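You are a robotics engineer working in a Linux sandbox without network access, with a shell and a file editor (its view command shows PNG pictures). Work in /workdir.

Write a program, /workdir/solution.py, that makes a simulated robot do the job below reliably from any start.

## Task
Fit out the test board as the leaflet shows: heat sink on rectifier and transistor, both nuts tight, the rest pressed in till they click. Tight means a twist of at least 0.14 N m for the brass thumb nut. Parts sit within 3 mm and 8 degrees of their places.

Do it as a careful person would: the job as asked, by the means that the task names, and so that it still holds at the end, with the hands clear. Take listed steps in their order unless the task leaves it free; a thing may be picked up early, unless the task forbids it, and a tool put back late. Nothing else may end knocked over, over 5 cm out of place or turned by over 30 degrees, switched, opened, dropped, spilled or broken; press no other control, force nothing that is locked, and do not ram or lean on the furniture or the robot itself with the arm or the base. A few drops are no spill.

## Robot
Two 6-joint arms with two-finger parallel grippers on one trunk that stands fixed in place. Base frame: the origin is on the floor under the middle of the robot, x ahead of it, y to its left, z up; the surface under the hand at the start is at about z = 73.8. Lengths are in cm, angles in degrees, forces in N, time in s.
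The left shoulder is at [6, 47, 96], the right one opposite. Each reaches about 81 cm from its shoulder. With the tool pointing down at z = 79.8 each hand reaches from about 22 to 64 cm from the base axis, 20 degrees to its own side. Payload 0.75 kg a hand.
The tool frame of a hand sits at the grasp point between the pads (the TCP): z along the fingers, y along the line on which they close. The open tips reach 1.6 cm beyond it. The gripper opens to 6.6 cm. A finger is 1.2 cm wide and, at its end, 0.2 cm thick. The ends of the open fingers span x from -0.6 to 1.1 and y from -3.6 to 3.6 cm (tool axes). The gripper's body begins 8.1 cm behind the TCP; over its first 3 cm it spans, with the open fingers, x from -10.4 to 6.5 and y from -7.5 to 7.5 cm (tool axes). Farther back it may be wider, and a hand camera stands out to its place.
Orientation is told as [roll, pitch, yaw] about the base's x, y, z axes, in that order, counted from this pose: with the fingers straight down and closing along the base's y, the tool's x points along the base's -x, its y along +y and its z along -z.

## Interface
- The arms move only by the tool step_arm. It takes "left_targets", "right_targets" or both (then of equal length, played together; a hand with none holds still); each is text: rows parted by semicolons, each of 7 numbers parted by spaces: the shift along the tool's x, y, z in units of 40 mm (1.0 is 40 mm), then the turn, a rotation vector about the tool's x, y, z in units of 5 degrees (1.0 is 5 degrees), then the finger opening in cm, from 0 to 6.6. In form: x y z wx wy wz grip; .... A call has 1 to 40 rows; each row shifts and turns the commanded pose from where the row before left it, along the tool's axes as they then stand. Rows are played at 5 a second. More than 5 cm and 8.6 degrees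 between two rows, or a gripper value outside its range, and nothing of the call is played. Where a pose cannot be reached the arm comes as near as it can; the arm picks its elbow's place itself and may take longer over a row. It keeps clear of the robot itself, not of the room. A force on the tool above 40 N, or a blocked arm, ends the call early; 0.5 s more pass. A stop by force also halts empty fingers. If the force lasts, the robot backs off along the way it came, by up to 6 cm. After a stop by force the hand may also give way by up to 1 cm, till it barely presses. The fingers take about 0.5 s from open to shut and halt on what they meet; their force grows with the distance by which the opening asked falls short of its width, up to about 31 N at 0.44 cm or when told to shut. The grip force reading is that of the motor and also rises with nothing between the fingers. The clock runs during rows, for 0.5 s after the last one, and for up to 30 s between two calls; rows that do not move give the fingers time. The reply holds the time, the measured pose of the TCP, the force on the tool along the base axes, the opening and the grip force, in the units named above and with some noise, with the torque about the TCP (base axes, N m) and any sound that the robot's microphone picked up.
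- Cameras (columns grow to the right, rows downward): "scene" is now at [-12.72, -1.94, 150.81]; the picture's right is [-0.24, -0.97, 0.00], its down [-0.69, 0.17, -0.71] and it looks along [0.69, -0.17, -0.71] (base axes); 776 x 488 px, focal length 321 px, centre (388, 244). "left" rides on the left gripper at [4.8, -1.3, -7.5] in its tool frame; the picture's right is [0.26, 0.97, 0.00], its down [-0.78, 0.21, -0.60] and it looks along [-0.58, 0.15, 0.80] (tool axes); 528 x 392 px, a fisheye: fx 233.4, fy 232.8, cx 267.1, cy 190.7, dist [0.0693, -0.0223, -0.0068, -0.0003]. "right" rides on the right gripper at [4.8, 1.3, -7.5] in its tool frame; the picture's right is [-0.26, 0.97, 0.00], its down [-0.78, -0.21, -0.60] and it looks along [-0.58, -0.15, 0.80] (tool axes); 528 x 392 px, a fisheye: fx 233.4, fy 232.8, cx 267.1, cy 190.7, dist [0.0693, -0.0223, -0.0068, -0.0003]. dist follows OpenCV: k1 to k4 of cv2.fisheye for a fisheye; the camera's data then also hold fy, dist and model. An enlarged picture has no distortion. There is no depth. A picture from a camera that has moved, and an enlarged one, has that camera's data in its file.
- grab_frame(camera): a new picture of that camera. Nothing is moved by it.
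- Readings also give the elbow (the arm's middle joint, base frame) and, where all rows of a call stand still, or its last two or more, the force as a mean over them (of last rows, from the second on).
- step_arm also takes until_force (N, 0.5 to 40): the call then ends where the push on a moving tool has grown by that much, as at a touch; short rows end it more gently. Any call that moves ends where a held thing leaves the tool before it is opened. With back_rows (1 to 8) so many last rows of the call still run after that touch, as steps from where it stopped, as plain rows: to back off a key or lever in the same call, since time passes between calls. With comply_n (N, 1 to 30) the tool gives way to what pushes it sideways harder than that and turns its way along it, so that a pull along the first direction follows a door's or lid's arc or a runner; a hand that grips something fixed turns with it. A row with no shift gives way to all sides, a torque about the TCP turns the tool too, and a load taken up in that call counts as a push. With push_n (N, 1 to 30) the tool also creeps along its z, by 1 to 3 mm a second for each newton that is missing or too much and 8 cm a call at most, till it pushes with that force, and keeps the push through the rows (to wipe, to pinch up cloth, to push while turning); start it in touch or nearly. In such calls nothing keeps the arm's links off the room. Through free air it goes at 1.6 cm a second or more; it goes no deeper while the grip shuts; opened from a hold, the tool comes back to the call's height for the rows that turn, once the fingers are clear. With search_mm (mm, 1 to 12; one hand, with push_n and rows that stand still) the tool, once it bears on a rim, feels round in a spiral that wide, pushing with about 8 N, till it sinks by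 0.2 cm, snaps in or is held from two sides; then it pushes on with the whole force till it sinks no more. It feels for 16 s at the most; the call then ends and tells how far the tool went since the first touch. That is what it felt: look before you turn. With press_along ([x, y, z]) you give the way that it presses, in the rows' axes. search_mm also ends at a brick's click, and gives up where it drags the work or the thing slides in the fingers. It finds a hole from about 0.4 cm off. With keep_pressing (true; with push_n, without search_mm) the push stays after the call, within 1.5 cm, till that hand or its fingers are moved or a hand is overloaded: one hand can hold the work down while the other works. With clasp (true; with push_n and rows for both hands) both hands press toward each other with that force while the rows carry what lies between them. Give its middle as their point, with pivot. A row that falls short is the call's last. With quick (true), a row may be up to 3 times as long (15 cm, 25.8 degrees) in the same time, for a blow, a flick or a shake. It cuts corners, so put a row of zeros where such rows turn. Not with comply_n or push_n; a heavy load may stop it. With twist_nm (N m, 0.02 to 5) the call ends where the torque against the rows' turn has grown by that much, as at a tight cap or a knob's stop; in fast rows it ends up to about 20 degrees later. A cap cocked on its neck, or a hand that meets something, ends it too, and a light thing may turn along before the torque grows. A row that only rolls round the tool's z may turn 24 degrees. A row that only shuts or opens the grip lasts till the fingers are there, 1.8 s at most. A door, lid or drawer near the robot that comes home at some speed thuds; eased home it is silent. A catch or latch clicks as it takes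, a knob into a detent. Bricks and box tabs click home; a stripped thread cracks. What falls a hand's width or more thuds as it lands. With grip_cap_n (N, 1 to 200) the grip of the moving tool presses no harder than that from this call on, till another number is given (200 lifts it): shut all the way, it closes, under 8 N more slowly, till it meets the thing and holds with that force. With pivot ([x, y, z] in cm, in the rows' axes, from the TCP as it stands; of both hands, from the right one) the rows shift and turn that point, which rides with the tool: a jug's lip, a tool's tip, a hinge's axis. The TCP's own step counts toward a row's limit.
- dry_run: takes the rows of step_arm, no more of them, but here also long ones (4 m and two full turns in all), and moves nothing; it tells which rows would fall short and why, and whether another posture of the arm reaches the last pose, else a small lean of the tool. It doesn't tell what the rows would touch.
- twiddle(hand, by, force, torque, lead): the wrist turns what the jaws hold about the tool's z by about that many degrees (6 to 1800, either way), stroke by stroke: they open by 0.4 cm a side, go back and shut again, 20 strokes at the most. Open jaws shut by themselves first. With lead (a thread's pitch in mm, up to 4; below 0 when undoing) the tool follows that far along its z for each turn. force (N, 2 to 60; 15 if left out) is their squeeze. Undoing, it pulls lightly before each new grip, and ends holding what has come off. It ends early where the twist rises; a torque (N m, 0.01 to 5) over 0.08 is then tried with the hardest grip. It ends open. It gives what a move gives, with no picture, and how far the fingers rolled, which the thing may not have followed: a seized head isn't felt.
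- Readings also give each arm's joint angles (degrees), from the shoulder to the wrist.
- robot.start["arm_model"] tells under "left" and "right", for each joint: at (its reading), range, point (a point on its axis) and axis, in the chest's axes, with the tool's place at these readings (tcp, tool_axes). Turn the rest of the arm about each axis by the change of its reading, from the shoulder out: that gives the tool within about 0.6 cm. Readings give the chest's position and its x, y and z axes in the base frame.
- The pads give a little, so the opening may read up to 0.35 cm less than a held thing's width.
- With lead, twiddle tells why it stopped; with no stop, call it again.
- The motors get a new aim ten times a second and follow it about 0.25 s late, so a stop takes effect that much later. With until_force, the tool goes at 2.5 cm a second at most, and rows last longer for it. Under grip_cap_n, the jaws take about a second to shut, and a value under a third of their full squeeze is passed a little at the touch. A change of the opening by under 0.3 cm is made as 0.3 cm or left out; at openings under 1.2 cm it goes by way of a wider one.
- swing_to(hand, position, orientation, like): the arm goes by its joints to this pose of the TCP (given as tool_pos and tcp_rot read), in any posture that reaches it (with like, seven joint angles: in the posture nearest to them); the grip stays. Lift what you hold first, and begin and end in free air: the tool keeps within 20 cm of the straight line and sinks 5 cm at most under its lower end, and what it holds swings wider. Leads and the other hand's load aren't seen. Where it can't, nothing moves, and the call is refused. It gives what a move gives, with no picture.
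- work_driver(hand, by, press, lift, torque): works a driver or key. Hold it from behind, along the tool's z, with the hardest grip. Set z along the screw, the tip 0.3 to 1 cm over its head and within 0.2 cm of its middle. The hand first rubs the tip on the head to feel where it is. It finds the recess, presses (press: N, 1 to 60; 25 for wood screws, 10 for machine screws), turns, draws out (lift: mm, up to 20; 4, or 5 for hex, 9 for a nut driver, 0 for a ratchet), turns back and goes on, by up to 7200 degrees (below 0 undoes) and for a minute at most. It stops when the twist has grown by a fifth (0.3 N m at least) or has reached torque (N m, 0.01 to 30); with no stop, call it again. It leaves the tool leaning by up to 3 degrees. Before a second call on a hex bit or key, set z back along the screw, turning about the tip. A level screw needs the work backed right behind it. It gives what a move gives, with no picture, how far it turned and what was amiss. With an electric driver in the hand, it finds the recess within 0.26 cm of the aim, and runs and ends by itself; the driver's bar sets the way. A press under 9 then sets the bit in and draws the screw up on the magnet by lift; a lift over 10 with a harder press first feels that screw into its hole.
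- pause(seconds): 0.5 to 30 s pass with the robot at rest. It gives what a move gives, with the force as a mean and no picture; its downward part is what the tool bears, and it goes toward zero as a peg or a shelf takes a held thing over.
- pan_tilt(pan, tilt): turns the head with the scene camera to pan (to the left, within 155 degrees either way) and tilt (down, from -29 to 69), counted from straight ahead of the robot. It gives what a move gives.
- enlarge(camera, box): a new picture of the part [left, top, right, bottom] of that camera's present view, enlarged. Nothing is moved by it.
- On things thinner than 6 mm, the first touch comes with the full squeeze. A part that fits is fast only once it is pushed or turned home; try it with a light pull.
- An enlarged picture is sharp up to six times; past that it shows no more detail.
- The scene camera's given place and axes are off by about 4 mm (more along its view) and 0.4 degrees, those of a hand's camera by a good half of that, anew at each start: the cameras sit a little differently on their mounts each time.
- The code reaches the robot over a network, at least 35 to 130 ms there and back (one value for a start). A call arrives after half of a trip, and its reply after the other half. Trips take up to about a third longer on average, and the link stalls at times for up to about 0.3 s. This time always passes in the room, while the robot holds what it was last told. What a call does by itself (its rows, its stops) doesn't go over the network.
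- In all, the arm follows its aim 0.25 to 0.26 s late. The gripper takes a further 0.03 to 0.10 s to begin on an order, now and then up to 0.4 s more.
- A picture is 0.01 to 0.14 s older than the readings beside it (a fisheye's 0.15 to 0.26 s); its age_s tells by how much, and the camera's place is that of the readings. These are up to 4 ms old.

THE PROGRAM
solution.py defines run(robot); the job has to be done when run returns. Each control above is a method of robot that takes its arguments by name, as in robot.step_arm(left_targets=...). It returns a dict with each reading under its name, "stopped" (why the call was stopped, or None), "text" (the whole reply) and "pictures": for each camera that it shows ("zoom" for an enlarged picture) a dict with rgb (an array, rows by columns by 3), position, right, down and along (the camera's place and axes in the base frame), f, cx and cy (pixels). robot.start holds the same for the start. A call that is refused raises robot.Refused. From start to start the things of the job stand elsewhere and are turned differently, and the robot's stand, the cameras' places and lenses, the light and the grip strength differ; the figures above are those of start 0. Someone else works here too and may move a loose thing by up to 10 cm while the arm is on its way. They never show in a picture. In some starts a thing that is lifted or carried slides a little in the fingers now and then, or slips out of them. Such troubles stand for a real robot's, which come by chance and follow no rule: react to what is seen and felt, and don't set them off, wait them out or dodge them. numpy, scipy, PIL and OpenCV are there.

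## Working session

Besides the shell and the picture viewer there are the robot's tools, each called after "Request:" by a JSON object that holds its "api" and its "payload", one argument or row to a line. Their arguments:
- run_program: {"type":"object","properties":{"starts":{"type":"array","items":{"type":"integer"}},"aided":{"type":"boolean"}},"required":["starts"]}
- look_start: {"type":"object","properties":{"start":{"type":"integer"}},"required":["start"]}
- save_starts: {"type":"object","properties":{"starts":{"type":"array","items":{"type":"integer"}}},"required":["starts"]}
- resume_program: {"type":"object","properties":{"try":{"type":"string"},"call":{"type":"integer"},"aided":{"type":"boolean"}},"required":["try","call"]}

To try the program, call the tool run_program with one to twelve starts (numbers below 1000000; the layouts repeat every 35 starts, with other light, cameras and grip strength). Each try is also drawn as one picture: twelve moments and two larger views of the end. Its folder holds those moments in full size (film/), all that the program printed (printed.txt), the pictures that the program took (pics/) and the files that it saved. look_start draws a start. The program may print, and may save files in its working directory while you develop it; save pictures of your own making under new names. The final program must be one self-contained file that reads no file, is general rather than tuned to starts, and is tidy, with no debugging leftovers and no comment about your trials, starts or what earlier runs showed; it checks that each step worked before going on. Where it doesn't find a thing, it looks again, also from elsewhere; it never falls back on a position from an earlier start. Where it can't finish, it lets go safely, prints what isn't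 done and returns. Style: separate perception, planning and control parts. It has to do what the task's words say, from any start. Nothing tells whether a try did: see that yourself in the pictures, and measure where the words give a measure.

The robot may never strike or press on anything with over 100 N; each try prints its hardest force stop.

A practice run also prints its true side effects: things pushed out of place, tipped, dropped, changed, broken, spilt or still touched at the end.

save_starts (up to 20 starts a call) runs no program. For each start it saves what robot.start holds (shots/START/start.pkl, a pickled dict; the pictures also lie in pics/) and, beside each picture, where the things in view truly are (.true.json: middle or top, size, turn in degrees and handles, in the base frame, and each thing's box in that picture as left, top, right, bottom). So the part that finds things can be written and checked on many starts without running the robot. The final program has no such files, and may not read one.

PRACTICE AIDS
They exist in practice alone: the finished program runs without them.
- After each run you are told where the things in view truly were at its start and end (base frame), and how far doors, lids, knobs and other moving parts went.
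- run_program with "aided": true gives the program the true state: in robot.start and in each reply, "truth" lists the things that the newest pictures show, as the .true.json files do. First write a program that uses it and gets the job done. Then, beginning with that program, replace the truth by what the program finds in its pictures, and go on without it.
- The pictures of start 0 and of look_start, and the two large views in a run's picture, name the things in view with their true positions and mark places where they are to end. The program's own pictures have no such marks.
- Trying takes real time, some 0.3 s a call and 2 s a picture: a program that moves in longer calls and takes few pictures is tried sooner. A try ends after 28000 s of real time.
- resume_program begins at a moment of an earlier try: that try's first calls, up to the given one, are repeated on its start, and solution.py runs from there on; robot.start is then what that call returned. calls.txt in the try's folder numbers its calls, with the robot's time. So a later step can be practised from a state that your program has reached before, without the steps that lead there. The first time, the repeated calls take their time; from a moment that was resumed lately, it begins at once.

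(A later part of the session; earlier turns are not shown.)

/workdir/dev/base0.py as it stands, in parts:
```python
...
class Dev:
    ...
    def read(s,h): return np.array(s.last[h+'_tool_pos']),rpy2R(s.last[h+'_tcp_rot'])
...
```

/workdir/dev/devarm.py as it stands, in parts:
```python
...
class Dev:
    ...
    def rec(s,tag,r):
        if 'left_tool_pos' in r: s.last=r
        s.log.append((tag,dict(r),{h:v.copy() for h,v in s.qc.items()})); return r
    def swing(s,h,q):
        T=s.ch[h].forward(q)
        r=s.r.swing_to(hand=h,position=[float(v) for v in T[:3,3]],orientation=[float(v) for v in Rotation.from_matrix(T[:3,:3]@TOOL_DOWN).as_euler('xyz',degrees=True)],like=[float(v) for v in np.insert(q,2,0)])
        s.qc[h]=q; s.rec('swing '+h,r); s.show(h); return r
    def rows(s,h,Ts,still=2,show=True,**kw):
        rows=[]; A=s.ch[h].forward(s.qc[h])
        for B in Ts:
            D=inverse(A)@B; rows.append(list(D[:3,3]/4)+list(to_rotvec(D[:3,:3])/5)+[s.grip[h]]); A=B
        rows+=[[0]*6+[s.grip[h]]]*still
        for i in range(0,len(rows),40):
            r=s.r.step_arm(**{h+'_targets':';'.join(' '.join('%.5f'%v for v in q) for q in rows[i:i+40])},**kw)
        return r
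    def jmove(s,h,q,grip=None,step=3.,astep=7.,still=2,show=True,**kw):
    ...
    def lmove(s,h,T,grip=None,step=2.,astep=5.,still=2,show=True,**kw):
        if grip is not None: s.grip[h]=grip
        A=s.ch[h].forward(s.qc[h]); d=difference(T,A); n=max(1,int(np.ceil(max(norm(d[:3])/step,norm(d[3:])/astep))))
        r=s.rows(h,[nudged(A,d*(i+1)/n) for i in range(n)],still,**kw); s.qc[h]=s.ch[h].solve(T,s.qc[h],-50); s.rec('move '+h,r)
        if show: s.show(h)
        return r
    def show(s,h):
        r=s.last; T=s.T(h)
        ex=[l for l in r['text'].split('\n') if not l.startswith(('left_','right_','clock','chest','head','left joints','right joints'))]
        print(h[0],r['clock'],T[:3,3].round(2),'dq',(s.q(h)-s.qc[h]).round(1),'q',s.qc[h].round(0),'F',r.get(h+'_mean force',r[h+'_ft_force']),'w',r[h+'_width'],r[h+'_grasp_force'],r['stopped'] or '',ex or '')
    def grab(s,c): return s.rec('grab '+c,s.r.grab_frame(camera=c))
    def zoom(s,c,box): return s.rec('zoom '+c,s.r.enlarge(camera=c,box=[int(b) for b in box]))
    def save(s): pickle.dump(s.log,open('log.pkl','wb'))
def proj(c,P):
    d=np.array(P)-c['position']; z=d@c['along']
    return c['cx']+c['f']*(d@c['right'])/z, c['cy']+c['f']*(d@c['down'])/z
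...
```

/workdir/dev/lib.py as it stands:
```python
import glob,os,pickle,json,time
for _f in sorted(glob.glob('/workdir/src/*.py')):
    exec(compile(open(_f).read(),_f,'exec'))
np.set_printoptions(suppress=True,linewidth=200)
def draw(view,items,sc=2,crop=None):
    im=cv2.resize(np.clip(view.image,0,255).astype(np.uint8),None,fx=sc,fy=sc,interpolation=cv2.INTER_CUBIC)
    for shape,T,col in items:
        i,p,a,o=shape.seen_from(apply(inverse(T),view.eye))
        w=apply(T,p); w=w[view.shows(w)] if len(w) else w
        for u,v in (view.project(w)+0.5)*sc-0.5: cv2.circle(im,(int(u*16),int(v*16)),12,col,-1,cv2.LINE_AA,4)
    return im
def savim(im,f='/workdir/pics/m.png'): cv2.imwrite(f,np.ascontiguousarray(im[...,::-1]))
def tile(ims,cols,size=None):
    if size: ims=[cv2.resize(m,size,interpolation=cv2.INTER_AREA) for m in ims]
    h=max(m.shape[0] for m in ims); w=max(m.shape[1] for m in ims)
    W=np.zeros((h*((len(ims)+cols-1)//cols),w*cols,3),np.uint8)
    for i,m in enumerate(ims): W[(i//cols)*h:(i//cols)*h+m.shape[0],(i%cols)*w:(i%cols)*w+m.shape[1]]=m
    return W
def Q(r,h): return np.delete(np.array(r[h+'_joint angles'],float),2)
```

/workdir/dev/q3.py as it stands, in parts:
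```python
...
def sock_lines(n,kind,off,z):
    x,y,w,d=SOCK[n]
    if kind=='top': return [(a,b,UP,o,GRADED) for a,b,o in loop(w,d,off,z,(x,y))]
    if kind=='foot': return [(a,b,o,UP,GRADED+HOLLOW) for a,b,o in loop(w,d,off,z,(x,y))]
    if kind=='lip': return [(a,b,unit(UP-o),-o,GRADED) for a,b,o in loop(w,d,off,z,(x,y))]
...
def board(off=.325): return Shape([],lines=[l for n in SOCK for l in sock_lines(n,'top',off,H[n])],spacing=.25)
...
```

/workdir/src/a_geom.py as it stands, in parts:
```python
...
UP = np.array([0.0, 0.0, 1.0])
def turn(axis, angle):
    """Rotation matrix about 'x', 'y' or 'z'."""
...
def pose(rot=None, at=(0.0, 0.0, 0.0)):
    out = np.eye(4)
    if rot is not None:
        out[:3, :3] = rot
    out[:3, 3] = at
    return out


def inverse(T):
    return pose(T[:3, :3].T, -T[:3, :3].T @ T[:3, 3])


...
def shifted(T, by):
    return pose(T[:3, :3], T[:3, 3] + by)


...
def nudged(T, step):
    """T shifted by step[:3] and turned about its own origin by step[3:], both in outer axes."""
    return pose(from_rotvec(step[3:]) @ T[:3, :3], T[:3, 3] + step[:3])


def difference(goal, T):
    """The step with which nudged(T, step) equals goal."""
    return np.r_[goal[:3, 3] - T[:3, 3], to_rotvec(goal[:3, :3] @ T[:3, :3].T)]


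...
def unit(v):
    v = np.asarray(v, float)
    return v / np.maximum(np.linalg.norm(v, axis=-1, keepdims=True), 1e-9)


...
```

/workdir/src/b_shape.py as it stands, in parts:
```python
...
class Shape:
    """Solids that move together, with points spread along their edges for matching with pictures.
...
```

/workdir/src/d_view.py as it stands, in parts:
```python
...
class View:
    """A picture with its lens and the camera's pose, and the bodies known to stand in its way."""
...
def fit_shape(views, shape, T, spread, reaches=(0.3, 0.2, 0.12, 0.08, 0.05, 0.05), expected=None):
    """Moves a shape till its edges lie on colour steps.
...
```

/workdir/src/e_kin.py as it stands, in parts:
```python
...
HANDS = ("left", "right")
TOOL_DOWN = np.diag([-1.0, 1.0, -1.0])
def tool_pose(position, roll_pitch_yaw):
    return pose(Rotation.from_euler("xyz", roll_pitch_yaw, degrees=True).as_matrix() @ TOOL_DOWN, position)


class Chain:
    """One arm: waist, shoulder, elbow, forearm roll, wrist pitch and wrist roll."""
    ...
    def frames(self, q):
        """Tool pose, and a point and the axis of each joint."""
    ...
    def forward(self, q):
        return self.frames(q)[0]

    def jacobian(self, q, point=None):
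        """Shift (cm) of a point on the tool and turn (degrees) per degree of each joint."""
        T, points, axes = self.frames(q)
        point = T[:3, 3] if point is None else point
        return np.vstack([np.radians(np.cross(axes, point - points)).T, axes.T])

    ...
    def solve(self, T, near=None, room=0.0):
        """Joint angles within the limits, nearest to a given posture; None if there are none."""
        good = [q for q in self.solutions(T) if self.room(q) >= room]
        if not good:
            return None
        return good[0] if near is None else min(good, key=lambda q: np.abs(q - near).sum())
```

```bash
cd /workdir; cat > dev/q5.py <<'EOF'
__name__='x'; exec(open('/workdir/dev/q3.py').read())
from scipy.optimize import least_squares
SOCK,H,OFF=pickle.load(open('dev/board.pkl','rb'))
for n in SOCK: H[n]=.35 if n in('rect','trans') else .55; OFF[n]=.29; SOCK[n][0]*=1.0035; SOCK[n][1]*=1.0035
data=pickle.load(open('dev/bfit.pkl','rb')); Ls={s:pickle.load(open(f'runs/006_start{s}/log.pkl','rb')) for s in (0,12,5)}
B=Shape([],lines=[l for n in SOCK for l in sock_lines(n,'top',OFF[n],H[n])],spacing=.25)
st=pickle.load(open('shots/0/start.pkl','rb')); CH={h:Chain(st['arm_model'][h],np.array([0,0,96.])) for h in HANDS}
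def mount(h):
    s=1 if h=='left' else -1
    return pose(np.array([[.2561*s,-.7758,-.5767],[.9666,.2054*s,.1529*s],[0,-.5967,.8025]]),[4.79,-1.27*s,-7.5])
obs={}
for s,i,t,T,sup in data:
    v=View(list(Ls[s][i][1]['pictures'].values())[0]); h=t.split()[1]
    if h=='scene':
        f=fit_shape([v],B,T,[1,1,1,5,5,5],(.2,.12,.08,.05,.05)); print(s,f.pose[:3,3].round(2),f.support); continue
    f=fit_shape([v],B,T,[1,1,1,5,5,5],(.2,.12,.08,.05,.05))
    j=i
    while not Ls[s][j][0].startswith('move'): j-=1
    r=Ls[s][j][1]; q=CH[h].solve(v.pose@inverse(mount(h)),Q(r,h),-20)
    obs.setdefault((s,h),[]).append(dict(q=q,qr=Q(r,h),qc=Ls[s][j][2][h],cam=inverse(f.pose)@v.pose,t=t,sup=f.support,info=f.information))
pickle.dump(obs,open('dev/obs.pkl','wb'))
EOF
python3 dev/q5.py; cat > dev/q6.py <<'EOF'
exec(open('/workdir/dev/lib.py').read())
from scipy.optimize import least_squares
obs=pickle.load(open('dev/obs.pkl','rb'))
st=pickle.load(open('shots/0/start.pkl','rb')); CH={h:Chain(st['arm_model'][h],np.array([0,0,96.])) for h in HANDS}
def mount(h):
    s=1 if h=='left' else -1
    return pose(np.array([[.2561*s,-.7758,-.5767],[.9666,.2054*s,.1529*s],[0,-.5967,.8025]]),[4.79,-1.27*s,-7.5])
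def grav(ch,q):
    T,p,a=ch.frames(q); el=p[2]; wr=p[3]
    ms=[(0.79,ch.shoulder+(el-ch.shoulder)*.7,1),(0.32,el+(wr-el)*.35,2),(0.41,el+(wr-el)*.83,3),(.12,wr+T[:3,2]*4.7,4),(.6,wr+T[:3,2]*10.5-T[:3,0]*2.4,5)]
    tau=np.zeros(6)
    for m,c,k in ms:
        for j in range(k+1): tau[j]+=np.cross(c-p[j],[0,0,-9.81*m])@a[j]/100
    return tau
BC={0:(53.4,4.8),12:(48.4,-.2),5:(43.4,-.2)}
for mode in ('off','off+g','off+g+sg','off+g+sg+dir'):
  for s in BC:
    O=[(k,o) for k,h in enumerate(HANDS) for o in obs[s,h] if o['sup']>.55]
    for k,o in O: o['g']=grav(CH[HANDS[k]],o['q'])
    def res(x):
        Tb=nudged(pose(turn('z',-90),[*BC[s],75.5]),np.r_[x[:3],0,0,x[3]]); out=[]
        for k,o in O:
            p=x[5+k*30:35+k*30]; h=HANDS[k]; q=o['q']+p[:6]
            if '+g' in mode: q=q+p[12:18]*o['g']
            if '+sg' in mode: q=q+p[18:24]*np.tanh(o['g']/.05)
            if '+dir' in mode: q=q+p[24:30]*np.clip((o['qc']-o['q']+[0,1.4,.5,0,0,0])/[.3,.8,.5,.5,.3,.5],-1,1)
            C=CH[h].forward(q)@nudged(mount(h),p[6:12]); M=o['cam'].copy(); M[:3,3]*=1+x[4]/100
            out.append(difference(Tb@pose(None,[0,0,0]),C@inverse(M))/[.05,.05,.05,.15,.15,.15])
        pr=np.r_[np.ones(6)/3,np.ones(3)/.25,np.ones(3)/.25,np.ones(6)/1,np.ones(12)/.5]
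        return np.r_[np.ravel(out),x[5:]*np.tile(pr,2),x[:5]/[2,2,1,.3,1]]
    r=least_squares(res,np.zeros(65)); e=r.fun[:len(O)*6].reshape(-1,6)*[.05,.05,.05,.15,.15,.15]
    print(mode,s,'rms',e.std(0).round(2),'board',r.x[:5].round(2))
    if mode in('off+g+sg+dir','off+g'):
      for k in (0,1): print('    ',[r.x[5+k*30+6*j:11+k*30+6*j].round(2).tolist() for j in range(5 if 'dir' in mode else 3)])
print(np.mean([o['q']-o['qr'] for o in obs[0,'left']],0).round(2),np.std([o['q']-o['qr'] for o in obs[0,'left']],0).round(2))
EOF
time python3 dev/q6.py
```

```text
0 [53.08  4.8  75.9 ] 0.9774054562437677
12 [47.96 -0.1  76.14] 0.9755943125144088
5 [43.23 -0.19 76.52] 0.9865747464955318
off 0 rms [0.04 0.03 0.05 0.3  0.2  0.12] board [ 1.22 -0.4   0.12 -0.68  1.31]
off 12 rms [0.03 0.04 0.05 0.38 0.3  0.13] board [ 0.53 -0.3   0.38 -0.54  1.11]
off 5 rms [0.03 0.03 0.05 0.22 0.21 0.1 ] board [ 0.13 -0.01  0.15  0.18  1.23]
off+g 0 rms [0.04 0.04 0.05 0.28 0.19 0.12] board [ 1.26 -0.37  0.14 -0.61  1.26]
     [[-0.64, 0.48, -0.47, 2.68, -3.67, 0.43], [-0.1, 0.03, -0.02, -0.22, -0.18, -0.0], [0.0, 0.0, 0.01, -0.16, -0.12, -0.19]]
     [[-1.34, 0.26, -0.44, 1.61, -1.89, -1.38], [0.12, 0.11, -0.18, -0.03, 0.26, -0.02], [0.0, -0.01, 0.11, -1.33, -0.25, 0.01]]
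off+g 12 rms [0.03 0.03 0.05 0.38 0.29 0.13] board [ 0.51 -0.36  0.45 -0.59  1.1 ]
     [[-0.33, 0.71, -0.55, 2.55, -2.3, -4.97], [-0.07, -0.11, -0.04, 0.26, 0.16, 0.05], [-0.0, -0.06, 0.03, -0.35, -0.43, -0.02]]
     [[-1.43, -0.5, -0.83, 2.33, 0.2, -0.56], [-0.01, 0.19, 0.28, 0.28, -0.03, -0.02], [-0.0, -0.01, 0.36, 0.05, -0.58, -0.2]]
off+g 5 rms [0.03 0.03 0.05 0.21 0.19 0.11] board [ 0.11 -0.05  0.35  0.13  1.11]
     [[0.07, 0.27, -0.03, 0.31, -0.45, -2.5], [-0.13, 0.0, 0.22, -0.07, -0.06, 0.02], [0.0, -0.01, -0.08, -0.7, -0.28, -0.15]]
     [[1.52, 0.59, -0.61, -4.56, -0.17, 2.44], [-0.08, 0.01, -0.08, -0.0, -0.11, 0.01], [-0.0, 0.02, -0.02, -0.6, -0.57, -0.02]]
off+g+sg 0 rms [0.04 0.04 0.05 0.28 0.19 0.12] board [ 1.28 -0.35  0.14 -0.59  1.16]
off+g+sg 12 rms [0.03 0.04 0.05 0.37 0.29 0.13] board [ 0.5  -0.35  0.48 -0.59  1.  ]
off+g+sg 5 rms [0.02 0.03 0.05 0.21 0.18 0.1 ] board [ 0.11 -0.05  0.37  0.14  1.11]
off+g+sg+dir 0 rms [0.04 0.04 0.05 0.27 0.19 0.1 ] board [ 1.34 -0.3   0.08 -0.52  1.2 ]
     [[-0.75, 0.76, -0.7, 2.68, -3.69, 0.45], [-0.11, 0.03, -0.0, -0.22, -0.2, -0.0], [-0.0, -0.02, 0.07, -0.03, 0.03, -0.09], [0.0, 0.02, -0.02, -0.01, -0.05, -0.47], [-0.01, 0.01, 0.03, 0.06, 0.0, -0.08]]
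     [[-1.39, -0.59, -0.36, 1.72, -1.74, -1.6], [0.15, 0.08, -0.22, 0.06, 0.28, -0.01], [0.0, 0.14, 0.06, -0.94, 0.02, 0.01], [0.0, -0.02, -0.01, -0.15, -0.19, 0.02], [0.01, -0.05, 0.5, -0.09, 0.2, -0.06]]
off+g+sg+dir 12 rms [0.03 0.04 0.04 0.36 0.29 0.13] board [ 0.58 -0.37  0.33 -0.61  1.08]
     [[-0.4, 0.86, -0.37, 2.6, -2.38, -5.03], [-0.06, -0.12, -0.08, 0.22, 0.16, 0.05], [-0.0, -0.05, -0.07, 0.33, 0.69, 0.01], [-0.0, 0.02, -0.01, -0.08, -0.19, 0.04], [0.02, -0.05, -0.07, 0.19, -0.01, -0.09]]
     [[-1.48, -0.33, -1.42, 2.3, 0.12, -0.57], [-0.01, 0.2, 0.29, 0.3, -0.05, -0.02], [-0.0, -0.01, 0.52, 0.41, -0.52, -0.12], [0.0, -0.01, -0.04, -0.14, -0.03, -0.6], [-0.02, -0.02, 0.0, -0.07, -0.02, -0.09]]
off+g+sg+dir 5 rms [0.02 0.03 0.05 0.2  0.18 0.1 ] board [ 0.08 -0.04  0.35  0.16  1.06]
     [[0.08, 0.34, 0.12, 0.34, -0.51, -2.39], [-0.13, 0.01, 0.23, -0.1, -0.07, 0.02], [0.0, -0.03, -0.09, -0.11, 0.19, -0.07], [-0.0, 0.01, 0.0, -0.05, -0.07, -0.34], [0.03, 0.01, -0.02, 0.13, 0.0, -0.14]]
     [[1.54, 0.68, -1.09, -4.54, -0.23, 2.46], [-0.07, -0.0, -0.11, 0.02, -0.12, 0.02], [-0.0, 0.01, 0.15, -1.37, -0.67, -0.01], [0.0, 0.02, -0.03, 0.0, -0.02, -0.04], [-0.03, 0.03, 0.04, -0.23, -0.01, -0.07]]
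[-0.02  0.08 -0.38  0.03  0.19 -0.1 ] [0.04 0.08 0.15 0.06 0.08 0.12]
real	0m27.654s
user	0m35.920s
sys	0m0.104s
```

```bash
cd /workdir; cat > dev/e2.py <<'EOF'
import sys
def run(robot):
    so=sys.stdout; sys.stdout=open('out.txt','w')
    try: go(robot)
    finally: sys.stdout.close(); sys.stdout=so
def go(robot):
    d=Dev(robot); h='left'; ch=d.ch[h]
    d.swing('right',d.ch['right'].solve(pose(TOOL_DOWN,[30,-44,106])))
    T=pose(turn('y',-15)@TOOL_DOWN,[46,12,84]); q=ch.solve(T)
    d.jmove(h,q,still=0)
    for t in (.5,.5,.5,1,2,4,8): d.rec('p',robot.pause(seconds=t)); d.show(h)
    print('up'); d.lmove(h,shifted(T,[0,0,3]),still=0)
    for t in (.5,.5,.5,1,2,4,8): d.rec('p',robot.pause(seconds=t)); d.show(h)
    for j in range(6):
        print('joint',j)
        for s in [1]*5+[-1]*7+[1]*4:
            q=d.qc[h].copy(); q[j]+=s*.4; d.jmove(h,q,still=2,show=False); d.rec('p',robot.pause(seconds=.5)); print((d.q(h)-q)[j].round(1),end=' ')
        print()
    print('touch')
    T=pose(TOOL_DOWN,[41,15.5,79]); d.lmove(h,T,grip=0)
    for k in range(9):
        d.lmove(h,shifted(T,[0,0,-2-k*.6]),step=.5)
    for k in range(4):
        d.lmove(h,shifted(T,[0,0,-6.8+k*1.5]),step=.5)
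    d.lmove(h,T)
    print('until'); d.lmove(h,shifted(T,[0,0,-6]),step=.4,until_force=6); print(d.last['text'][-500:])
    for k in range(2): d.rec('m',d.rows(h,[],3)); d.show(h)
    d.rec('m',d.rows(h,[shifted(ch.forward(d.qc[h]),[0,0,4])],3)); d.show(h)
    d.swing(h,ch.solve(T))
    print('push'); d.lmove(h,shifted(T,[0,0,-3]),step=.5)
    d.rec('m',d.rows(h,[],10,push_n=15)); d.show(h)
    d.rec('m',d.rows(h,[],3)); d.show(h)
    d.rec('m',d.rows(h,[shifted(ch.forward(d.qc[h]),[0,0,4])],3)); d.show(h)
    d.swing(h,ch.solve(T))
    print('board'); d.lmove(h,pose(TOOL_DOWN,[41.5,14.5,76.3]),step=.5)
    d.zoom('scene',[260,250,390,340])
    for k in range(6): d.lmove(h,pose(TOOL_DOWN,[43.5+k*1.5,14.5,76.3]),step=.5)
    d.lmove(h,T); d.zoom('scene',[260,250,390,340])
    d.save()
EOF
(cat src/a_geom.py src/e_kin.py; echo "import os"; cat dev/devarm.py dev/e2.py) > solution.py
```

```text
(no output)
```

Request:
{"api": "run_program", "payload": {
  "starts": [0],
  "aided": true
}}

```text
start 0: the program ran to its end; ended at 326 s after 244 calls; force stops 3, the hardest at 40 N; side effects: none; picture: runs/007_start0/film.png
truly, at the start (base frame, cm): bridge rectifier middle [44.8, -14.9, 74.4], turned 29.0 degrees; power transistor middle [54.3, 32.8, 74.4], turned -159.0 degrees; long heat sink middle [40.2, 7.7, 75.0], turned -81.0 degrees; choke coil middle [53.7, -29.8, 74.7], turned -70.0 degrees; black box capacitor middle [35.3, -25.6, 74.6], turned -30.0 degrees; black box capacitor middle [39.4, 25.9, 74.6], turned 79.0 degrees; grey box capacitor middle [34.1, -6.9, 74.9], turned -103.0 degrees; small transformer middle [50.1, -11.3, 75.1], turned 130.0 degrees; yellow box capacitor middle [38.9, 20.2, 74.4], turned -89.0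 degrees; plug-in relay middle [36.8, -13.6, 74.8], turned -180.0 degrees; blue can capacitor middle [44.4, 21.4, 74.6], turned 177.0 degrees; blue can capacitor middle [43.4, -27.0, 74.6], turned 176.0 degrees; purple can capacitor middle [48.6, 22.2, 74.4], turned 43.0 degrees; fuse carrier middle [37.7, -33.3, 74.3], turned 17.0 degrees; control card middle [46.1, -34.1, 74.0], turned 10.0 degrees; round buzzer middle [44.9, -23.2, 74.5], turned -141.0 degrees
truly, at the end (base frame, cm): bridge rectifier middle [44.8, -14.9, 74.4], turned 29.0 degrees; power transistor middle [54.3, 32.8, 74.4], turned -159.0 degrees; long heat sink middle [40.3, 7.5, 75.0], turned -84.0 degrees; choke coil middle [53.7, -29.8, 74.7], turned -70.0 degrees; black box capacitor middle [35.3, -25.6, 74.6], turned -30.0 degrees; black box capacitor middle [39.4, 25.9, 74.6], turned 79.0 degrees; grey box capacitor middle [34.1, -6.9, 74.9], turned -103.0 degrees; small transformer middle [50.1, -11.3, 75.1], turned 130.0 degrees; yellow box capacitor middle [38.9, 20.2, 74.4], turned -89.0 degrees; plug-in relay middle [36.8, -13.6, 74.8], turned -180.0 degrees; blue can capacitor middle [44.4, 21.4, 74.6], turned 177.0 degrees; blue can capacitor middle [43.4, -27.0, 74.6], turned 176.0 degrees; purple can capacitor middle [48.6, 22.2, 74.4], turned 43.0 degrees; fuse carrier middle [37.7, -33.3, 74.3], turned 17.0 degrees; control card middle [46.1, -34.1, 74.0], turned 10.0 degrees; round buzzer middle [44.9, -23.2, 74.5], turned -141.0 degrees
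```

```bash
cd /workdir; cut -c1-330 runs/007_start0/out.txt | sed 's/q \[[^]]*\] F/F/'
```

```text
r 1.8 [ 30.18 -43.86 105.63] dq [ 0.3  0.9  0.   0.  -0.1 -0. ] F [4.7, 1.4, 2.5] w 6.6 0.1  
l 4.2 [46.05 12.37 84.22] dq [-0.3 -0.5  0.4  0.2  0.3 -0.4] F [-3.9, 4.5, 1.2] w 6.6 0.2  
l 5.3 [46.09 12.33 84.18] dq [-0.3 -0.4  0.4  0.1  0.1 -0.4] F [-4.06, 4.69, 1.14] w 6.6 0.2  
l 6.5 [46.09 12.31 84.2 ] dq [-0.3 -0.4  0.3  0.1  0.1 -0.4] F [-3.85, 4.57, 1.22] w 6.6 0.1  
l 7.6 [46.1 12.3 84.2] dq [-0.3 -0.4  0.3  0.1  0.1 -0.4] F [-3.75, 4.08, 1.37] w 6.6 0.2  
l 9.2 [46.1  12.28 84.2 ] dq [-0.3 -0.4  0.3  0.1  0.1 -0.4] F [-3.6, 4.24, 1.16] w 6.6 0.2  
l 11.8 [46.12 12.27 84.18] dq [-0.3 -0.3  0.2  0.1  0.1 -0.4] F [-3.13, 3.63, 1.06] w 6.6 0.0  
l 16.4 [46.14 12.23 84.17] dq [-0.2 -0.3  0.2  0.1  0.1 -0.3] F [-2.58, 3.02, 1.09] w 6.6 0.0  
l 25.1 [46.12 12.16 84.17] dq [-0.2 -0.2  0.1  0.1 -0.  -0.3] F [-2.0, 2.37, 1.06] w 6.6 0.0  
up
l 26.1 [45.9  12.48 85.79] dq [-0.2  1.1  0.5 -0.2 -0.1  0.2] F [-0.4, 0.2, -4.4] w 6.6 0.0  
l 27.2 [45.9  12.47 85.83] dq [-0.2  1.   0.4 -0.2  0.   0.2] F [-0.37, 0.46, -3.77] w 6.6 0.1  
l 28.3 [45.93 12.46 85.9 ] dq [-0.2  1.   0.4 -0.2  0.   0.2] F [-0.06, -0.16, -3.27] w 6.6 0.0  
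l 29.4 [45.94 12.44 85.94] dq [-0.2  1.   0.4 -0.1  0.   0.2] F [0.48, -0.13, -3.14] w 6.6 0.1  
l 31.0 [45.96 12.45 85.99] dq [-0.2  1.   0.3 -0.1  0.   0.2] F [0.28, -0.4, -2.99] w 6.6 0.1  
l 33.6 [45.94 12.38 86.08] dq [-0.2  0.9  0.3 -0.1  0.   0.2] F [0.74, -0.46, -2.83] w 6.6 0.1  
l 38.3 [45.97 12.32 86.19] dq [-0.2  0.8  0.2 -0.1  0.   0.1] F [0.83, -0.94, -2.52] w 6.6 0.0  
l 46.9 [46.02 12.26 86.38] dq [-0.1  0.7  0.1 -0.1  0.1  0.1] F [1.17, -1.08, -1.94] w 6.6 0.1  
joint 0
-0.2 -0.3 -0.2 -0.1 -0.1 0.3 0.3 0.3 0.3 0.3 0.2 0.2 -0.2 -0.3 -0.3 -0.2 
joint 1
0.1 -0.2 -0.1 -0.1 0.1 0.5 0.9 1.3 1.4 1.4 1.4 1.4 1.0 0.5 0.2 -0.1 
joint 2
-0.6 -0.4 -0.6 -0.6 -0.8 -0.4 -0.0 -0.2 -0.0 -0.2 -0.1 -0.3 -0.5 -0.8 -0.4 -0.5 
joint 3
-0.5 -0.3 0.0 0.0 -0.1 0.0 0.1 0.0 0.2 0.0 0.1 0.1 0.0 0.0 -0.4 -0.3 
joint 4
0.0 -0.2 0.3 0.4 0.4 0.9 0.4 0.7 0.5 0.8 0.5 0.9 0.3 0.2 -0.1 0.3 
joint 5
0.1 -0.3 -0.4 -0.5 -0.6 -0.2 0.2 0.6 0.1 0.2 -0.0 0.4 -0.0 -0.4 -0.3 -0.5 
touch
l 274.1 [41.39 15.21 79.61] dq [ 0.  -0.3 -0.7 -0.3  0.3  0.4] F [0.31, -1.07, 2.02] w 0.0 23.4  
l 275.9 [41.43 15.17 77.52] dq [ 0.  -0.2 -0.8 -0.3  0.1  0.3] F [0.37, -0.54, 1.98] w 0.0 23.6  
l 277.3 [41.4  15.2  76.94] dq [ 0.  -0.3 -0.7 -0.3  0.3  0.3] F [0.34, -0.81, 2.02] w 0.0 23.9  
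l 278.8 [41.39 15.2  76.37] dq [ 0.  -0.4 -0.5 -0.3  0.1  0.3] F [0.89, -0.83, 2.67] w 0.0 23.4  
l 280.2 [41.37 15.25 75.9 ] dq [ 0.  -0.6 -0.5 -0.3  0.4  0.3] F [-2.95, 2.21, 6.68] w 0.0 23.2  
l 281.6 [41.39 15.24 75.9 ] dq [ 0.  -1.4 -0.6 -0.3  1.1  0.3] F [-6.76, 6.28, 16.29] w 0.0 22.9  
l 283.0 [41.42 15.21 75.9 ] dq [ 0.  -2.1 -0.4 -0.2  1.7  0.3] F [-8.58, 8.28, 24.47] w 0.0 23.4  
l 284.4 [41.44 15.17 75.91] dq [ 0.  -2.8 -0.4 -0.2  2.2  0.2] F [-13.54, 12.23, 32.05] w 0.0 22.8  
l 285.4 [41.51 15.18 75.93] dq [-0.1 -3.6 -0.4 -0.2  3.1  0.2] F [-0.8, 0.8, 0.1] w 0.0 0.0 stopped in row 2 (left hand): the force on the tool passed its limit at 40 N (the readings are from after the stop); the commanded pose is now the measured one ['stops so far: 1, the hardest at 40 N', 'stopped 
l 286.9 [41.56 15.09 75.93] dq [ 0.  -4.4 -0.4 -0.2  3.4  0.2] F [-3.71, 3.86, 5.51] w 0.01 0.6  ['stops so far: 1, the hardest at 40 N']
l 288.1 [41.56 15.09 75.93] dq [ 0.  -4.3 -0.4 -0.2  3.4  0.2] F [-4.0, 3.43, 6.38] w 0.01 0.7  ['stops so far: 1, the hardest at 40 N']
l 289.7 [41.3  15.38 76.05] dq [-0.1 -2.5 -0.7 -0.3  3.1  0.2] F [3.25, -2.48, -3.78] w 0.0 0.0  ['stops so far: 1, the hardest at 40 N']
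l 291.5 [41.25 15.43 77.51] dq [-0.1 -2.4 -0.8 -0.3  3.1  0.2] F [2.26, -1.61, -3.82] w 0.0 0.0  ['stops so far: 1, the hardest at 40 N']
l 293.3 [41.21 15.49 79.  ] dq [-0.1 -2.4 -0.8 -0.3  3.2  0.2] F [2.16, -1.91, -3.45] w 0.0 0.0  ['stops so far: 1, the hardest at 40 N']
l 294.8 [41.01 15.67 81.16] dq [-0.1 -2.3 -0.5 -0.3  3.2  0.2] F [0.22, -0.39, -3.41] w 0.0 0.1  ['stops so far: 1, the hardest at 40 N']
until
l 298.8 [41.61 15.06 76.56] dq [ 0.  -4.  -0.5 -0.3  3.3  0.2] F [-1.63, 1.72, 2.0] w 0.0 0.1  ['stops so far: 1, the hardest at 40 N']
ht_tcp_rot: [0.0, 0.8, 0.2]
right_ft_force: [-0.1, -0.4, -0.7]
right_mean force: [-0.02, -0.24, -0.07]
right_moment: [0.0, -0.03, 0.01]
right_width: 6.6
right_grasp_force: 0.2
right_joint angles: [7.0, -21.8, 0.0, 112.8, 0.1, 89.9, 6.7]
right_elbow: [0.4, -47.69, 126.11]
left joints allow a turn about the tool's z of: [210.0, -130.0]
chest position: [0.0, 0.01, 96.0]
chest axes: [[1.0, 0.0, 0.0], [0.0, 1.0, 0.0], [0.0, 0.0, 1.0]]
head pan, tilt: [-13.7, 45.0]
stops so far: 1, the hardest at 40 N
l 300.0 [41.61 15.06 76.54] dq [ 0.  -4.  -0.5 -0.3  3.3  0.2] F [-1.33, 1.24, 1.88] w 0.0 0.1  ['stops so far: 1, the hardest at 40 N']
l 301.2 [41.6  15.06 76.53] dq [ 0.  -4.  -0.5 -0.3  3.3  0.2] F [-1.05, 1.35, 1.64] w 0.0 0.0  ['stops so far: 1, the hardest at 40 N']
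l 302.6 [41.19 15.49 79.26] dq [ 0.  -7.3 -0.5 -0.3  8.   0.2] F [2.28, -1.65, -3.5] w 0.0 0.0  ['stops so far: 1, the hardest at 40 N']
l 303.5 [40.92 15.68 78.67] dq [ 0.   0.3  0.2 -0.2 -0.   0.2] F [1.4, -0.4, 1.9] w 0.0 0.1  ['stops so far: 1, the hardest at 40 N']
push
l 305.7 [40.82 15.68 75.63] dq [ 0.   0.4  0.2 -0.1 -0.   0.2] F [-0.06, -0.58, 2.11] w 0.0 0.1  ['stops so far: 1, the hardest at 40 N']
l 308.3 [40.84 15.64 75.45] dq [ 0.   0.6  0.2  0.  -0.3  0.2] F [-4.61, 4.01, 15.85] w 0.07 1.8  ['stops so far: 1, the hardest at 40 N']
l 309.6 [40.84 15.64 75.45] dq [ 0.   0.6  0.2  0.  -0.3  0.2] F [-3.97, 3.6, 14.52] w 0.07 2.2  ['stops so far: 1, the hardest at 40 N']
l 311.0 [40.46 16.08 77.57] dq [ 0.  -2.   0.3 -0.1  3.8  0.2] F [3.64, -3.58, -3.34] w 0.0 0.1  ['stops so far: 1, the hardest at 40 N']
l 311.8 [40.46 16.07 77.58] dq [ 0.   1.5  0.6 -0.1 -0.   0.2] F [2.4, -1.9, -1.4] w 0.0 0.1  ['stops so far: 1, the hardest at 40 N']
board
l 314.0 [41.04 15.17 75.91] dq [-0.2 -0.2  1.2 -0.1  0.1 -0.2] F [-6.93, 6.72, 7.87] w 0.0 0.1  ['stops so far: 1, the hardest at 40 N']
l 316.0 [42.43 14.32 75.95] dq [ 0.9 -0.   1.   0.2  0.2  0.4] F [-8.53, 4.74, 7.43] w 0.01 0.0  ['stops so far: 1, the hardest at 40 N']
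l 317.8 [43.53 14.84 75.55] dq [0.8 0.1 1.7 0.1 0.6 0.4] F [-14.42, 9.99, 8.15] w 0.0 0.0  ['stops so far: 1, the hardest at 40 N']
l 319.4 [43.58 14.91 75.63] dq [ 1.7 -0.8  3.1  0.2  2.3  0.5] F [1.0, -0.5, 4.8] w 0.0 0.1 stopped in row 5 (left hand): the force on the tool passed its limit at 40 N (the readings are from after the stop); the commanded pose is now the measured one ['stops so far: 2, the hardest at 40 N', 'stopped 
l 321.0 [43.64 14.73 75.7 ] dq [ 2.7 -1.6  4.8  0.6  3.3  0.7] F [-20.71, 14.85, 11.53] w 0.0 0.1  ['stops so far: 2, the hardest at 40 N']
l 322.3 [43.62 14.85 75.79] dq [ 3.5 -2.9  7.5  0.7  3.8  0.9] F [2.4, -1.3, 5.5] w 0.0 0.1 stopped in row 4 (left hand): the force on the tool passed its limit at 40 N (the readings are from after the stop); the commanded pose is now the measured one ['stops so far: 3, the hardest at 40 N', 'stopped 
l 323.9 [43.67 14.74 75.84] dq [ 4.5 -4.1 10.   0.8  4.4  1.4] F [-22.02, 16.07, 11.56] w 0.0 0.0  ['stops so far: 3, the hardest at 40 N']
l 326.1 [35.69 15.87 79.04] dq [ 3.8 -1.6  3.7  1.4  6.2  0.7] F [5.18, -4.75, -2.68] w 0.0 0.1  ['stops so far: 3, the hardest at 40 N']
```

```bash
cd /workdir; cat > dev/q7.py <<'EOF'
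exec(open('/workdir/dev/q6.py').read().split("BC=")[0])
def precise(ch,r,h):
    q=Q(r,h); T=tool_pose(r[h+'_tool_pos'],r[h+'_tcp_rot'])
    e=difference(T,ch.forward(q)); J=ch.jacobian(q); W=1/np.array([.01,.01,.01,.03,.03,.03])
    return q+np.linalg.lstsq(np.vstack([J*W[:,None],np.eye(6)/.03]),np.r_[e*W,np.zeros(6)],rcond=None)[0]
def tau(ch,r,h,q):
    J=ch.jacobian(q); return np.degrees(J[:3]).T@np.array(r.get(h+'_mean force',r[h+'_ft_force']))/100+J[3:].T@np.array(r[h+'_moment'])
if __name__=='__main__':
  for s in (0,12,5):
    L=pickle.load(open(f'runs/006_start{s}/log.pkl','rb'))
    for h in HANDS:
        D=[]
        for t,r,c in L:
            if t=='move '+h:
                q=precise(CH[h],r,h); D.append((q-c[h],tau(CH[h],r,h,q),grav(CH[h],q)))
        D=np.array(D); out=[]
        for j in range(6):
            A=np.c_[D[:,1,j],D[:,2,j]]; x=np.linalg.lstsq(A,D[:,0,j],rcond=None)[0]
            out.append('%5.2f %5.2f (%.2f|f%.2f)'%(x[0],x[1] if j else 0,(D[:,0,j]-A@x).std(),np.percentile(abs(D[:,1,j]),70)))
        print(s,h[0],' '.join(out))
  L=pickle.load(open(f'runs/007_start0/log.pkl','rb')); h='left'; P=[(r,c) for t,r,c in L if t=='p'][14:]
  K=np.array([1.33,.216,.252,5.5,1.54,5.5])
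  for j in range(6):
    Z=[(precise(CH[h],r,h),c[h],r) for r,c in P[j*16:j*16+16]]
    print(j,'q ',np.array([q[j]-Z[0][0][j] for q,c,r in Z]).round(2)); print('  tau',np.array([tau(CH[h],r,h,q)[j] for q,c,r in Z]).round(2))
EOF
python3 dev/q7.py
```

```text
0 l  0.11  0.00 (0.22|f0.60) -0.04  0.15 (0.68|f0.97)  0.14  0.11 (0.37|f2.30)  0.27  0.70 (0.11|f0.08)  0.09  1.65 (0.25|f2.03)  3.37  8.16 (0.18|f0.09)
0 r  0.14  0.00 (0.26|f0.81) -0.59  0.18 (0.64|f1.19)  0.17  0.20 (0.42|f2.64) -1.05  1.27 (0.17|f0.10) -0.02  0.46 (0.30|f2.50)  4.73 14.21 (0.25|f0.10)
12 l  0.10  0.00 (0.23|f0.65) -0.58  0.21 (0.67|f0.98)  0.14  0.08 (0.64|f2.61)  0.13  1.09 (0.11|f0.08)  0.05  1.32 (0.35|f2.29)  4.41  1.84 (0.18|f0.11)
12 r  0.05  0.00 (0.27|f0.93) -0.68  0.19 (0.63|f0.95)  0.14  0.14 (0.42|f2.61)  0.84  0.87 (0.15|f0.16)  0.02 -0.11 (0.19|f2.29)  4.01 -8.54 (0.29|f0.08)
5 l  0.24  0.00 (0.25|f0.62) -0.94  0.22 (0.66|f1.01)  0.21  0.20 (0.29|f2.59)  0.96  0.86 (0.17|f0.14) -0.03  0.60 (0.22|f2.08)  3.66 -6.08 (0.14|f0.10)
5 r -0.05  0.00 (0.26|f0.64) -0.04  0.18 (0.78|f1.00)  0.17  0.14 (0.29|f2.18) -0.06  1.36 (0.13|f0.19) -0.03 -0.21 (0.20|f1.95)  2.78  3.49 (0.23|f0.10)
0 q  [ 0.    0.34  0.77  1.28  1.73  1.73  1.32  0.93  0.52  0.13 -0.39 -0.77 -0.78 -0.5  -0.08  0.39]
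  tau [-0.12 -0.27 -0.27 -0.2  -0.32  0.23  0.04  0.1   0.22  0.32  0.26  0.27 -0.01 -0.11 -0.28  0.  ]
1 q  [0.   0.11 0.57 0.98 1.59 1.59 1.58 1.55 1.27 0.89 0.46 0.07 0.05 0.02 0.04 0.15]
  tau [-0.21 -0.66 -0.38 -0.23  0.45  0.27  0.18  0.61  0.49  0.44  0.73  1.01  0.37  0.21 -0.13 -0.4 ]
2 q  [ 0.    0.62  0.81  1.24  1.41  1.42  1.42  0.83  0.62 -0.02 -0.27 -0.85 -0.68 -0.57  0.22  0.54]
  tau [-1.13 -1.12 -1.12 -0.74 -1.08 -0.16  0.74  2.26  1.56  1.65  2.07  1.74 -0.02  0.5  -0.19 -0.85]
3 q  [ 0.    0.6   1.31  1.7   1.98  1.68  1.38  0.89  0.65  0.11 -0.2  -0.6  -0.31  0.08  0.09  0.62]
  tau [-0.01  0.01  0.12  0.06  0.07 -0.02 -0.01  0.02  0.07 -0.08  0.02 -0.04  0.03  0.09 -0.16 -0.01]
4 q  [ 0.    0.2   1.1   1.56  2.03  2.09  1.17  1.1   0.49  0.38 -0.29 -0.3  -0.5  -0.19 -0.08  0.69]
  tau [-0.51 -0.81  0.05  0.15  0.08  1.01  0.13  0.59  0.08  0.36  0.36  1.   -0.45 -0.41 -0.9   0.11]
5 q  [ 0.    0.01  0.31  0.6   0.91  0.91  0.92  0.88  0.02 -0.3  -0.88 -0.88 -0.88 -0.88 -0.41 -0.18]
  tau [-0.05 -0.03 -0.08 -0.06 -0.08 -0.07  0.12  0.06  0.06  0.05  0.04  0.07  0.03  0.01 -0.06 -0.06]
```

```bash
cd /workdir; sed -i 's|J=ch.jacobian(q); return np.degrees|J=ch.jacobian(q,ch.frames(q)[1][3]); return np.degrees|' dev/q7.py; python3 dev/q7.py | head -12
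```

```text
0 l  1.08  0.00 (0.18|f0.17)  0.52  0.14 (0.16|f1.62)  0.71  0.11 (0.29|f0.61)  0.64  0.65 (0.11|f0.09) -0.24  1.12 (0.27|f0.06)  3.37  8.16 (0.18|f0.09)
0 r  1.06  0.00 (0.11|f0.27)  0.56  0.13 (0.21|f1.78)  0.91  0.21 (0.44|f0.43)  0.64  1.23 (0.20|f0.07)  0.94  0.28 (0.30|f0.08)  4.73 14.21 (0.25|f0.10)
12 l  0.99  0.00 (0.13|f0.25)  0.51  0.16 (0.37|f1.63)  0.78  0.07 (0.59|f0.59)  0.41  1.01 (0.11|f0.08) -2.40  1.87 (0.34|f0.08)  4.41  1.84 (0.18|f0.11)
12 r  0.71  0.00 (0.26|f0.15)  0.54  0.14 (0.24|f1.71)  0.71  0.16 (0.38|f0.62) -0.07  1.10 (0.18|f0.08) -0.73 -0.21 (0.18|f0.10)  4.01 -8.54 (0.29|f0.08)
5 l  1.53  0.00 (0.14|f0.18)  0.62  0.12 (0.18|f1.63)  0.83  0.20 (0.31|f0.63)  1.55  0.80 (0.18|f0.08)  1.06  0.63 (0.23|f0.09)  3.66 -6.08 (0.14|f0.10)
5 r  0.99  0.00 (0.17|f0.20)  0.57  0.15 (0.16|f1.66)  0.61  0.13 (0.32|f0.57)  1.47  0.86 (0.11|f0.08)  0.26 -0.12 (0.20|f0.09)  2.78  3.49 (0.23|f0.10)
0 q  [ 0.    0.34  0.77  1.28  1.73  1.73  1.32  0.93  0.52  0.13 -0.39 -0.77 -0.78 -0.5  -0.08  0.39]
  tau [-0.13 -0.13 -0.19 -0.09 -0.25  0.17  0.05  0.13  0.16  0.27  0.13  0.18 -0.05 -0.14 -0.26 -0.01]
1 q  [0.   0.11 0.57 0.98 1.59 1.59 1.58 1.55 1.27 0.89 0.46 0.07 0.05 0.02 0.04 0.15]
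  tau [-0.76 -0.9  -0.95 -0.77 -0.85  0.06  0.82  1.42  1.71  1.62  1.62  1.78  0.76  0.01 -0.78 -0.94]
2 q  [ 0.    0.62  0.81  1.24  1.41  1.42  1.42  0.83  0.62 -0.02 -0.27 -0.85 -0.68 -0.57  0.22  0.54]
  tau [-0.72 -0.64 -0.69 -0.53 -0.7  -0.21  0.26  0.81  0.59  0.57  0.84  0.6  -0.11  0.03 -0.15 -0.44]
```

```bash
cd /workdir; cat > dev/e3.py <<'EOF'
def run(robot):
    d=Dev(robot); h='left'; ch=d.ch[h]
    d.swing('right',d.ch['right'].solve(pose(TOOL_DOWN,[30,-44,106])))
    d.swing(h,ch.solve(pose(turn('y',-20)@TOOL_DOWN,[55,19,96])))
    for w in (6.6,4,2,1,0):
        d.jmove(h,d.qc[h],grip=w,still=5,show=False); print(d.last[h+'_width']); d.grab(h); d.zoom(h,[150,90,390,330])
    d.rec('pan',robot.pan_tilt(pan=35,tilt=20))
    sc=d.grab('scene')['pictures']['scene']; eye=sc['position']
    P=np.array([25,22,128.]); v=unit(P-eye); side=unit(np.cross(UP,v)); up=np.cross(v,side)
    for name,R,w in (('front',np.column_stack([np.cross(side,-up),side,-up]),3),('side',np.column_stack([side,np.cross(-up,side),-up]),3)):
        q=ch.solve(pose(R,P+8*up*-1),room=2); print(name,q)
        if q is None:
            R=R@turn('z',180); q=ch.solve(pose(R,P-8*up),room=2); print(q)
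        d.jmove(h,q,grip=w,still=5,show=False)
        u,vv=proj(sc,P); d.zoom('scene',[u-150,vv-95,u+150,vv+95])
        u,vv=proj(sc,P-6*up); d.zoom('scene',[u-70,vv-45,u+70,vv+45])
    d.save()
EOF
(cat src/a_geom.py src/e_kin.py; echo "import os"; cat dev/devarm.py dev/e3.py) > solution.py
```

```text
(no output)
```

Request:
{"api": "run_program", "payload": {
  "starts": [0]
}}

```text
start 0: the program ran to its end; ended at 26 s after 25 calls; force stops 0; side effects: none; picture: runs/008_start0/film.png
truly, at the start (base frame, cm): bridge rectifier middle [44.8, -14.9, 74.4], turned 29.0 degrees; power transistor middle [54.3, 32.8, 74.4], turned -159.0 degrees; long heat sink middle [40.2, 7.7, 75.0], turned -81.0 degrees; choke coil middle [53.7, -29.8, 74.7], turned -70.0 degrees; black box capacitor middle [35.3, -25.6, 74.6], turned -30.0 degrees; black box capacitor middle [39.4, 25.9, 74.6], turned 79.0 degrees; grey box capacitor middle [34.1, -6.9, 74.9], turned -103.0 degrees; small transformer middle [50.1, -11.3, 75.1], turned 130.0 degrees; yellow box capacitor middle [38.9, 20.2, 74.4], turned -89.0 degrees; plug-in relay middle [36.8, -13.6, 74.8], turned -180.0 degrees; blue can capacitor middle [44.4, 21.4, 74.6], turned 177.0 degrees; blue can capacitor middle [43.4, -27.0, 74.6], turned 176.0 degrees; purple can capacitor middle [48.6, 22.2, 74.4], turned 43.0 degrees; fuse carrier middle [37.7, -33.3, 74.3], turned 17.0 degrees; control card middle [46.1, -34.1, 74.0], turned 10.0 degrees; round buzzer middle [44.9, -23.2, 74.5], turned -141.0 degrees
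truly, at the end (base frame, cm): bridge rectifier middle [44.8, -14.9, 74.4], turned 29.0 degrees; power transistor middle [54.3, 32.8, 74.4], turned -159.0 degrees; long heat sink middle [40.2, 7.7, 75.0], turned -81.0 degrees; choke coil middle [53.7, -29.8, 74.7], turned -70.0 degrees; black box capacitor middle [35.3, -25.6, 74.6], turned -30.0 degrees; black box capacitor middle [39.4, 25.9, 74.6], turned 79.0 degrees; grey box capacitor middle [34.1, -6.9, 74.9], turned -103.0 degrees; small transformer middle [50.1, -11.3, 75.1], turned 130.0 degrees; yellow box capacitor middle [38.9, 20.2, 74.4], turned -89.0 degrees; plug-in relay middle [36.8, -13.6, 74.8], turned -180.0 degrees; blue can capacitor middle [44.4, 21.4, 74.6], turned 177.0 degrees; blue can capacitor middle [43.4, -27.0, 74.6], turned 176.0 degrees; purple can capacitor middle [48.6, 22.2, 74.4], turned 43.0 degrees; fuse carrier middle [37.7, -33.3, 74.3], turned 17.0 degrees; control card middle [46.1, -34.1, 74.0], turned 10.0 degrees; round buzzer middle [44.9, -23.2, 74.5], turned -141.0 degrees
r 1.8 [ 30.18 -43.86 105.63] dq [ 0.3  0.9  0.   0.  -0.1 -0. ] q [  7. -22. 112.   0.  90.   7.] F [4.7, 1.4, 2.5] w 6.6 0.1  
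l 3.2 [54.43 19.14 94.83] dq [0.2 0.6 0.9 0.2 0.6 0.4] q [ 34.  32.  65. -12.  67.  37.] F [-7.3, 4.4, -1.0] w 6.6 0.2  
6.6
4.0
2.0
1.0
0.0
front [ 41.92454285   0.21216665  66.02801346  35.99759601 122.95775871  83.1348339 ]
side [ 41.92454285   0.21216665  66.02801346  35.99759601 122.95775871  -6.8651661 ]
```

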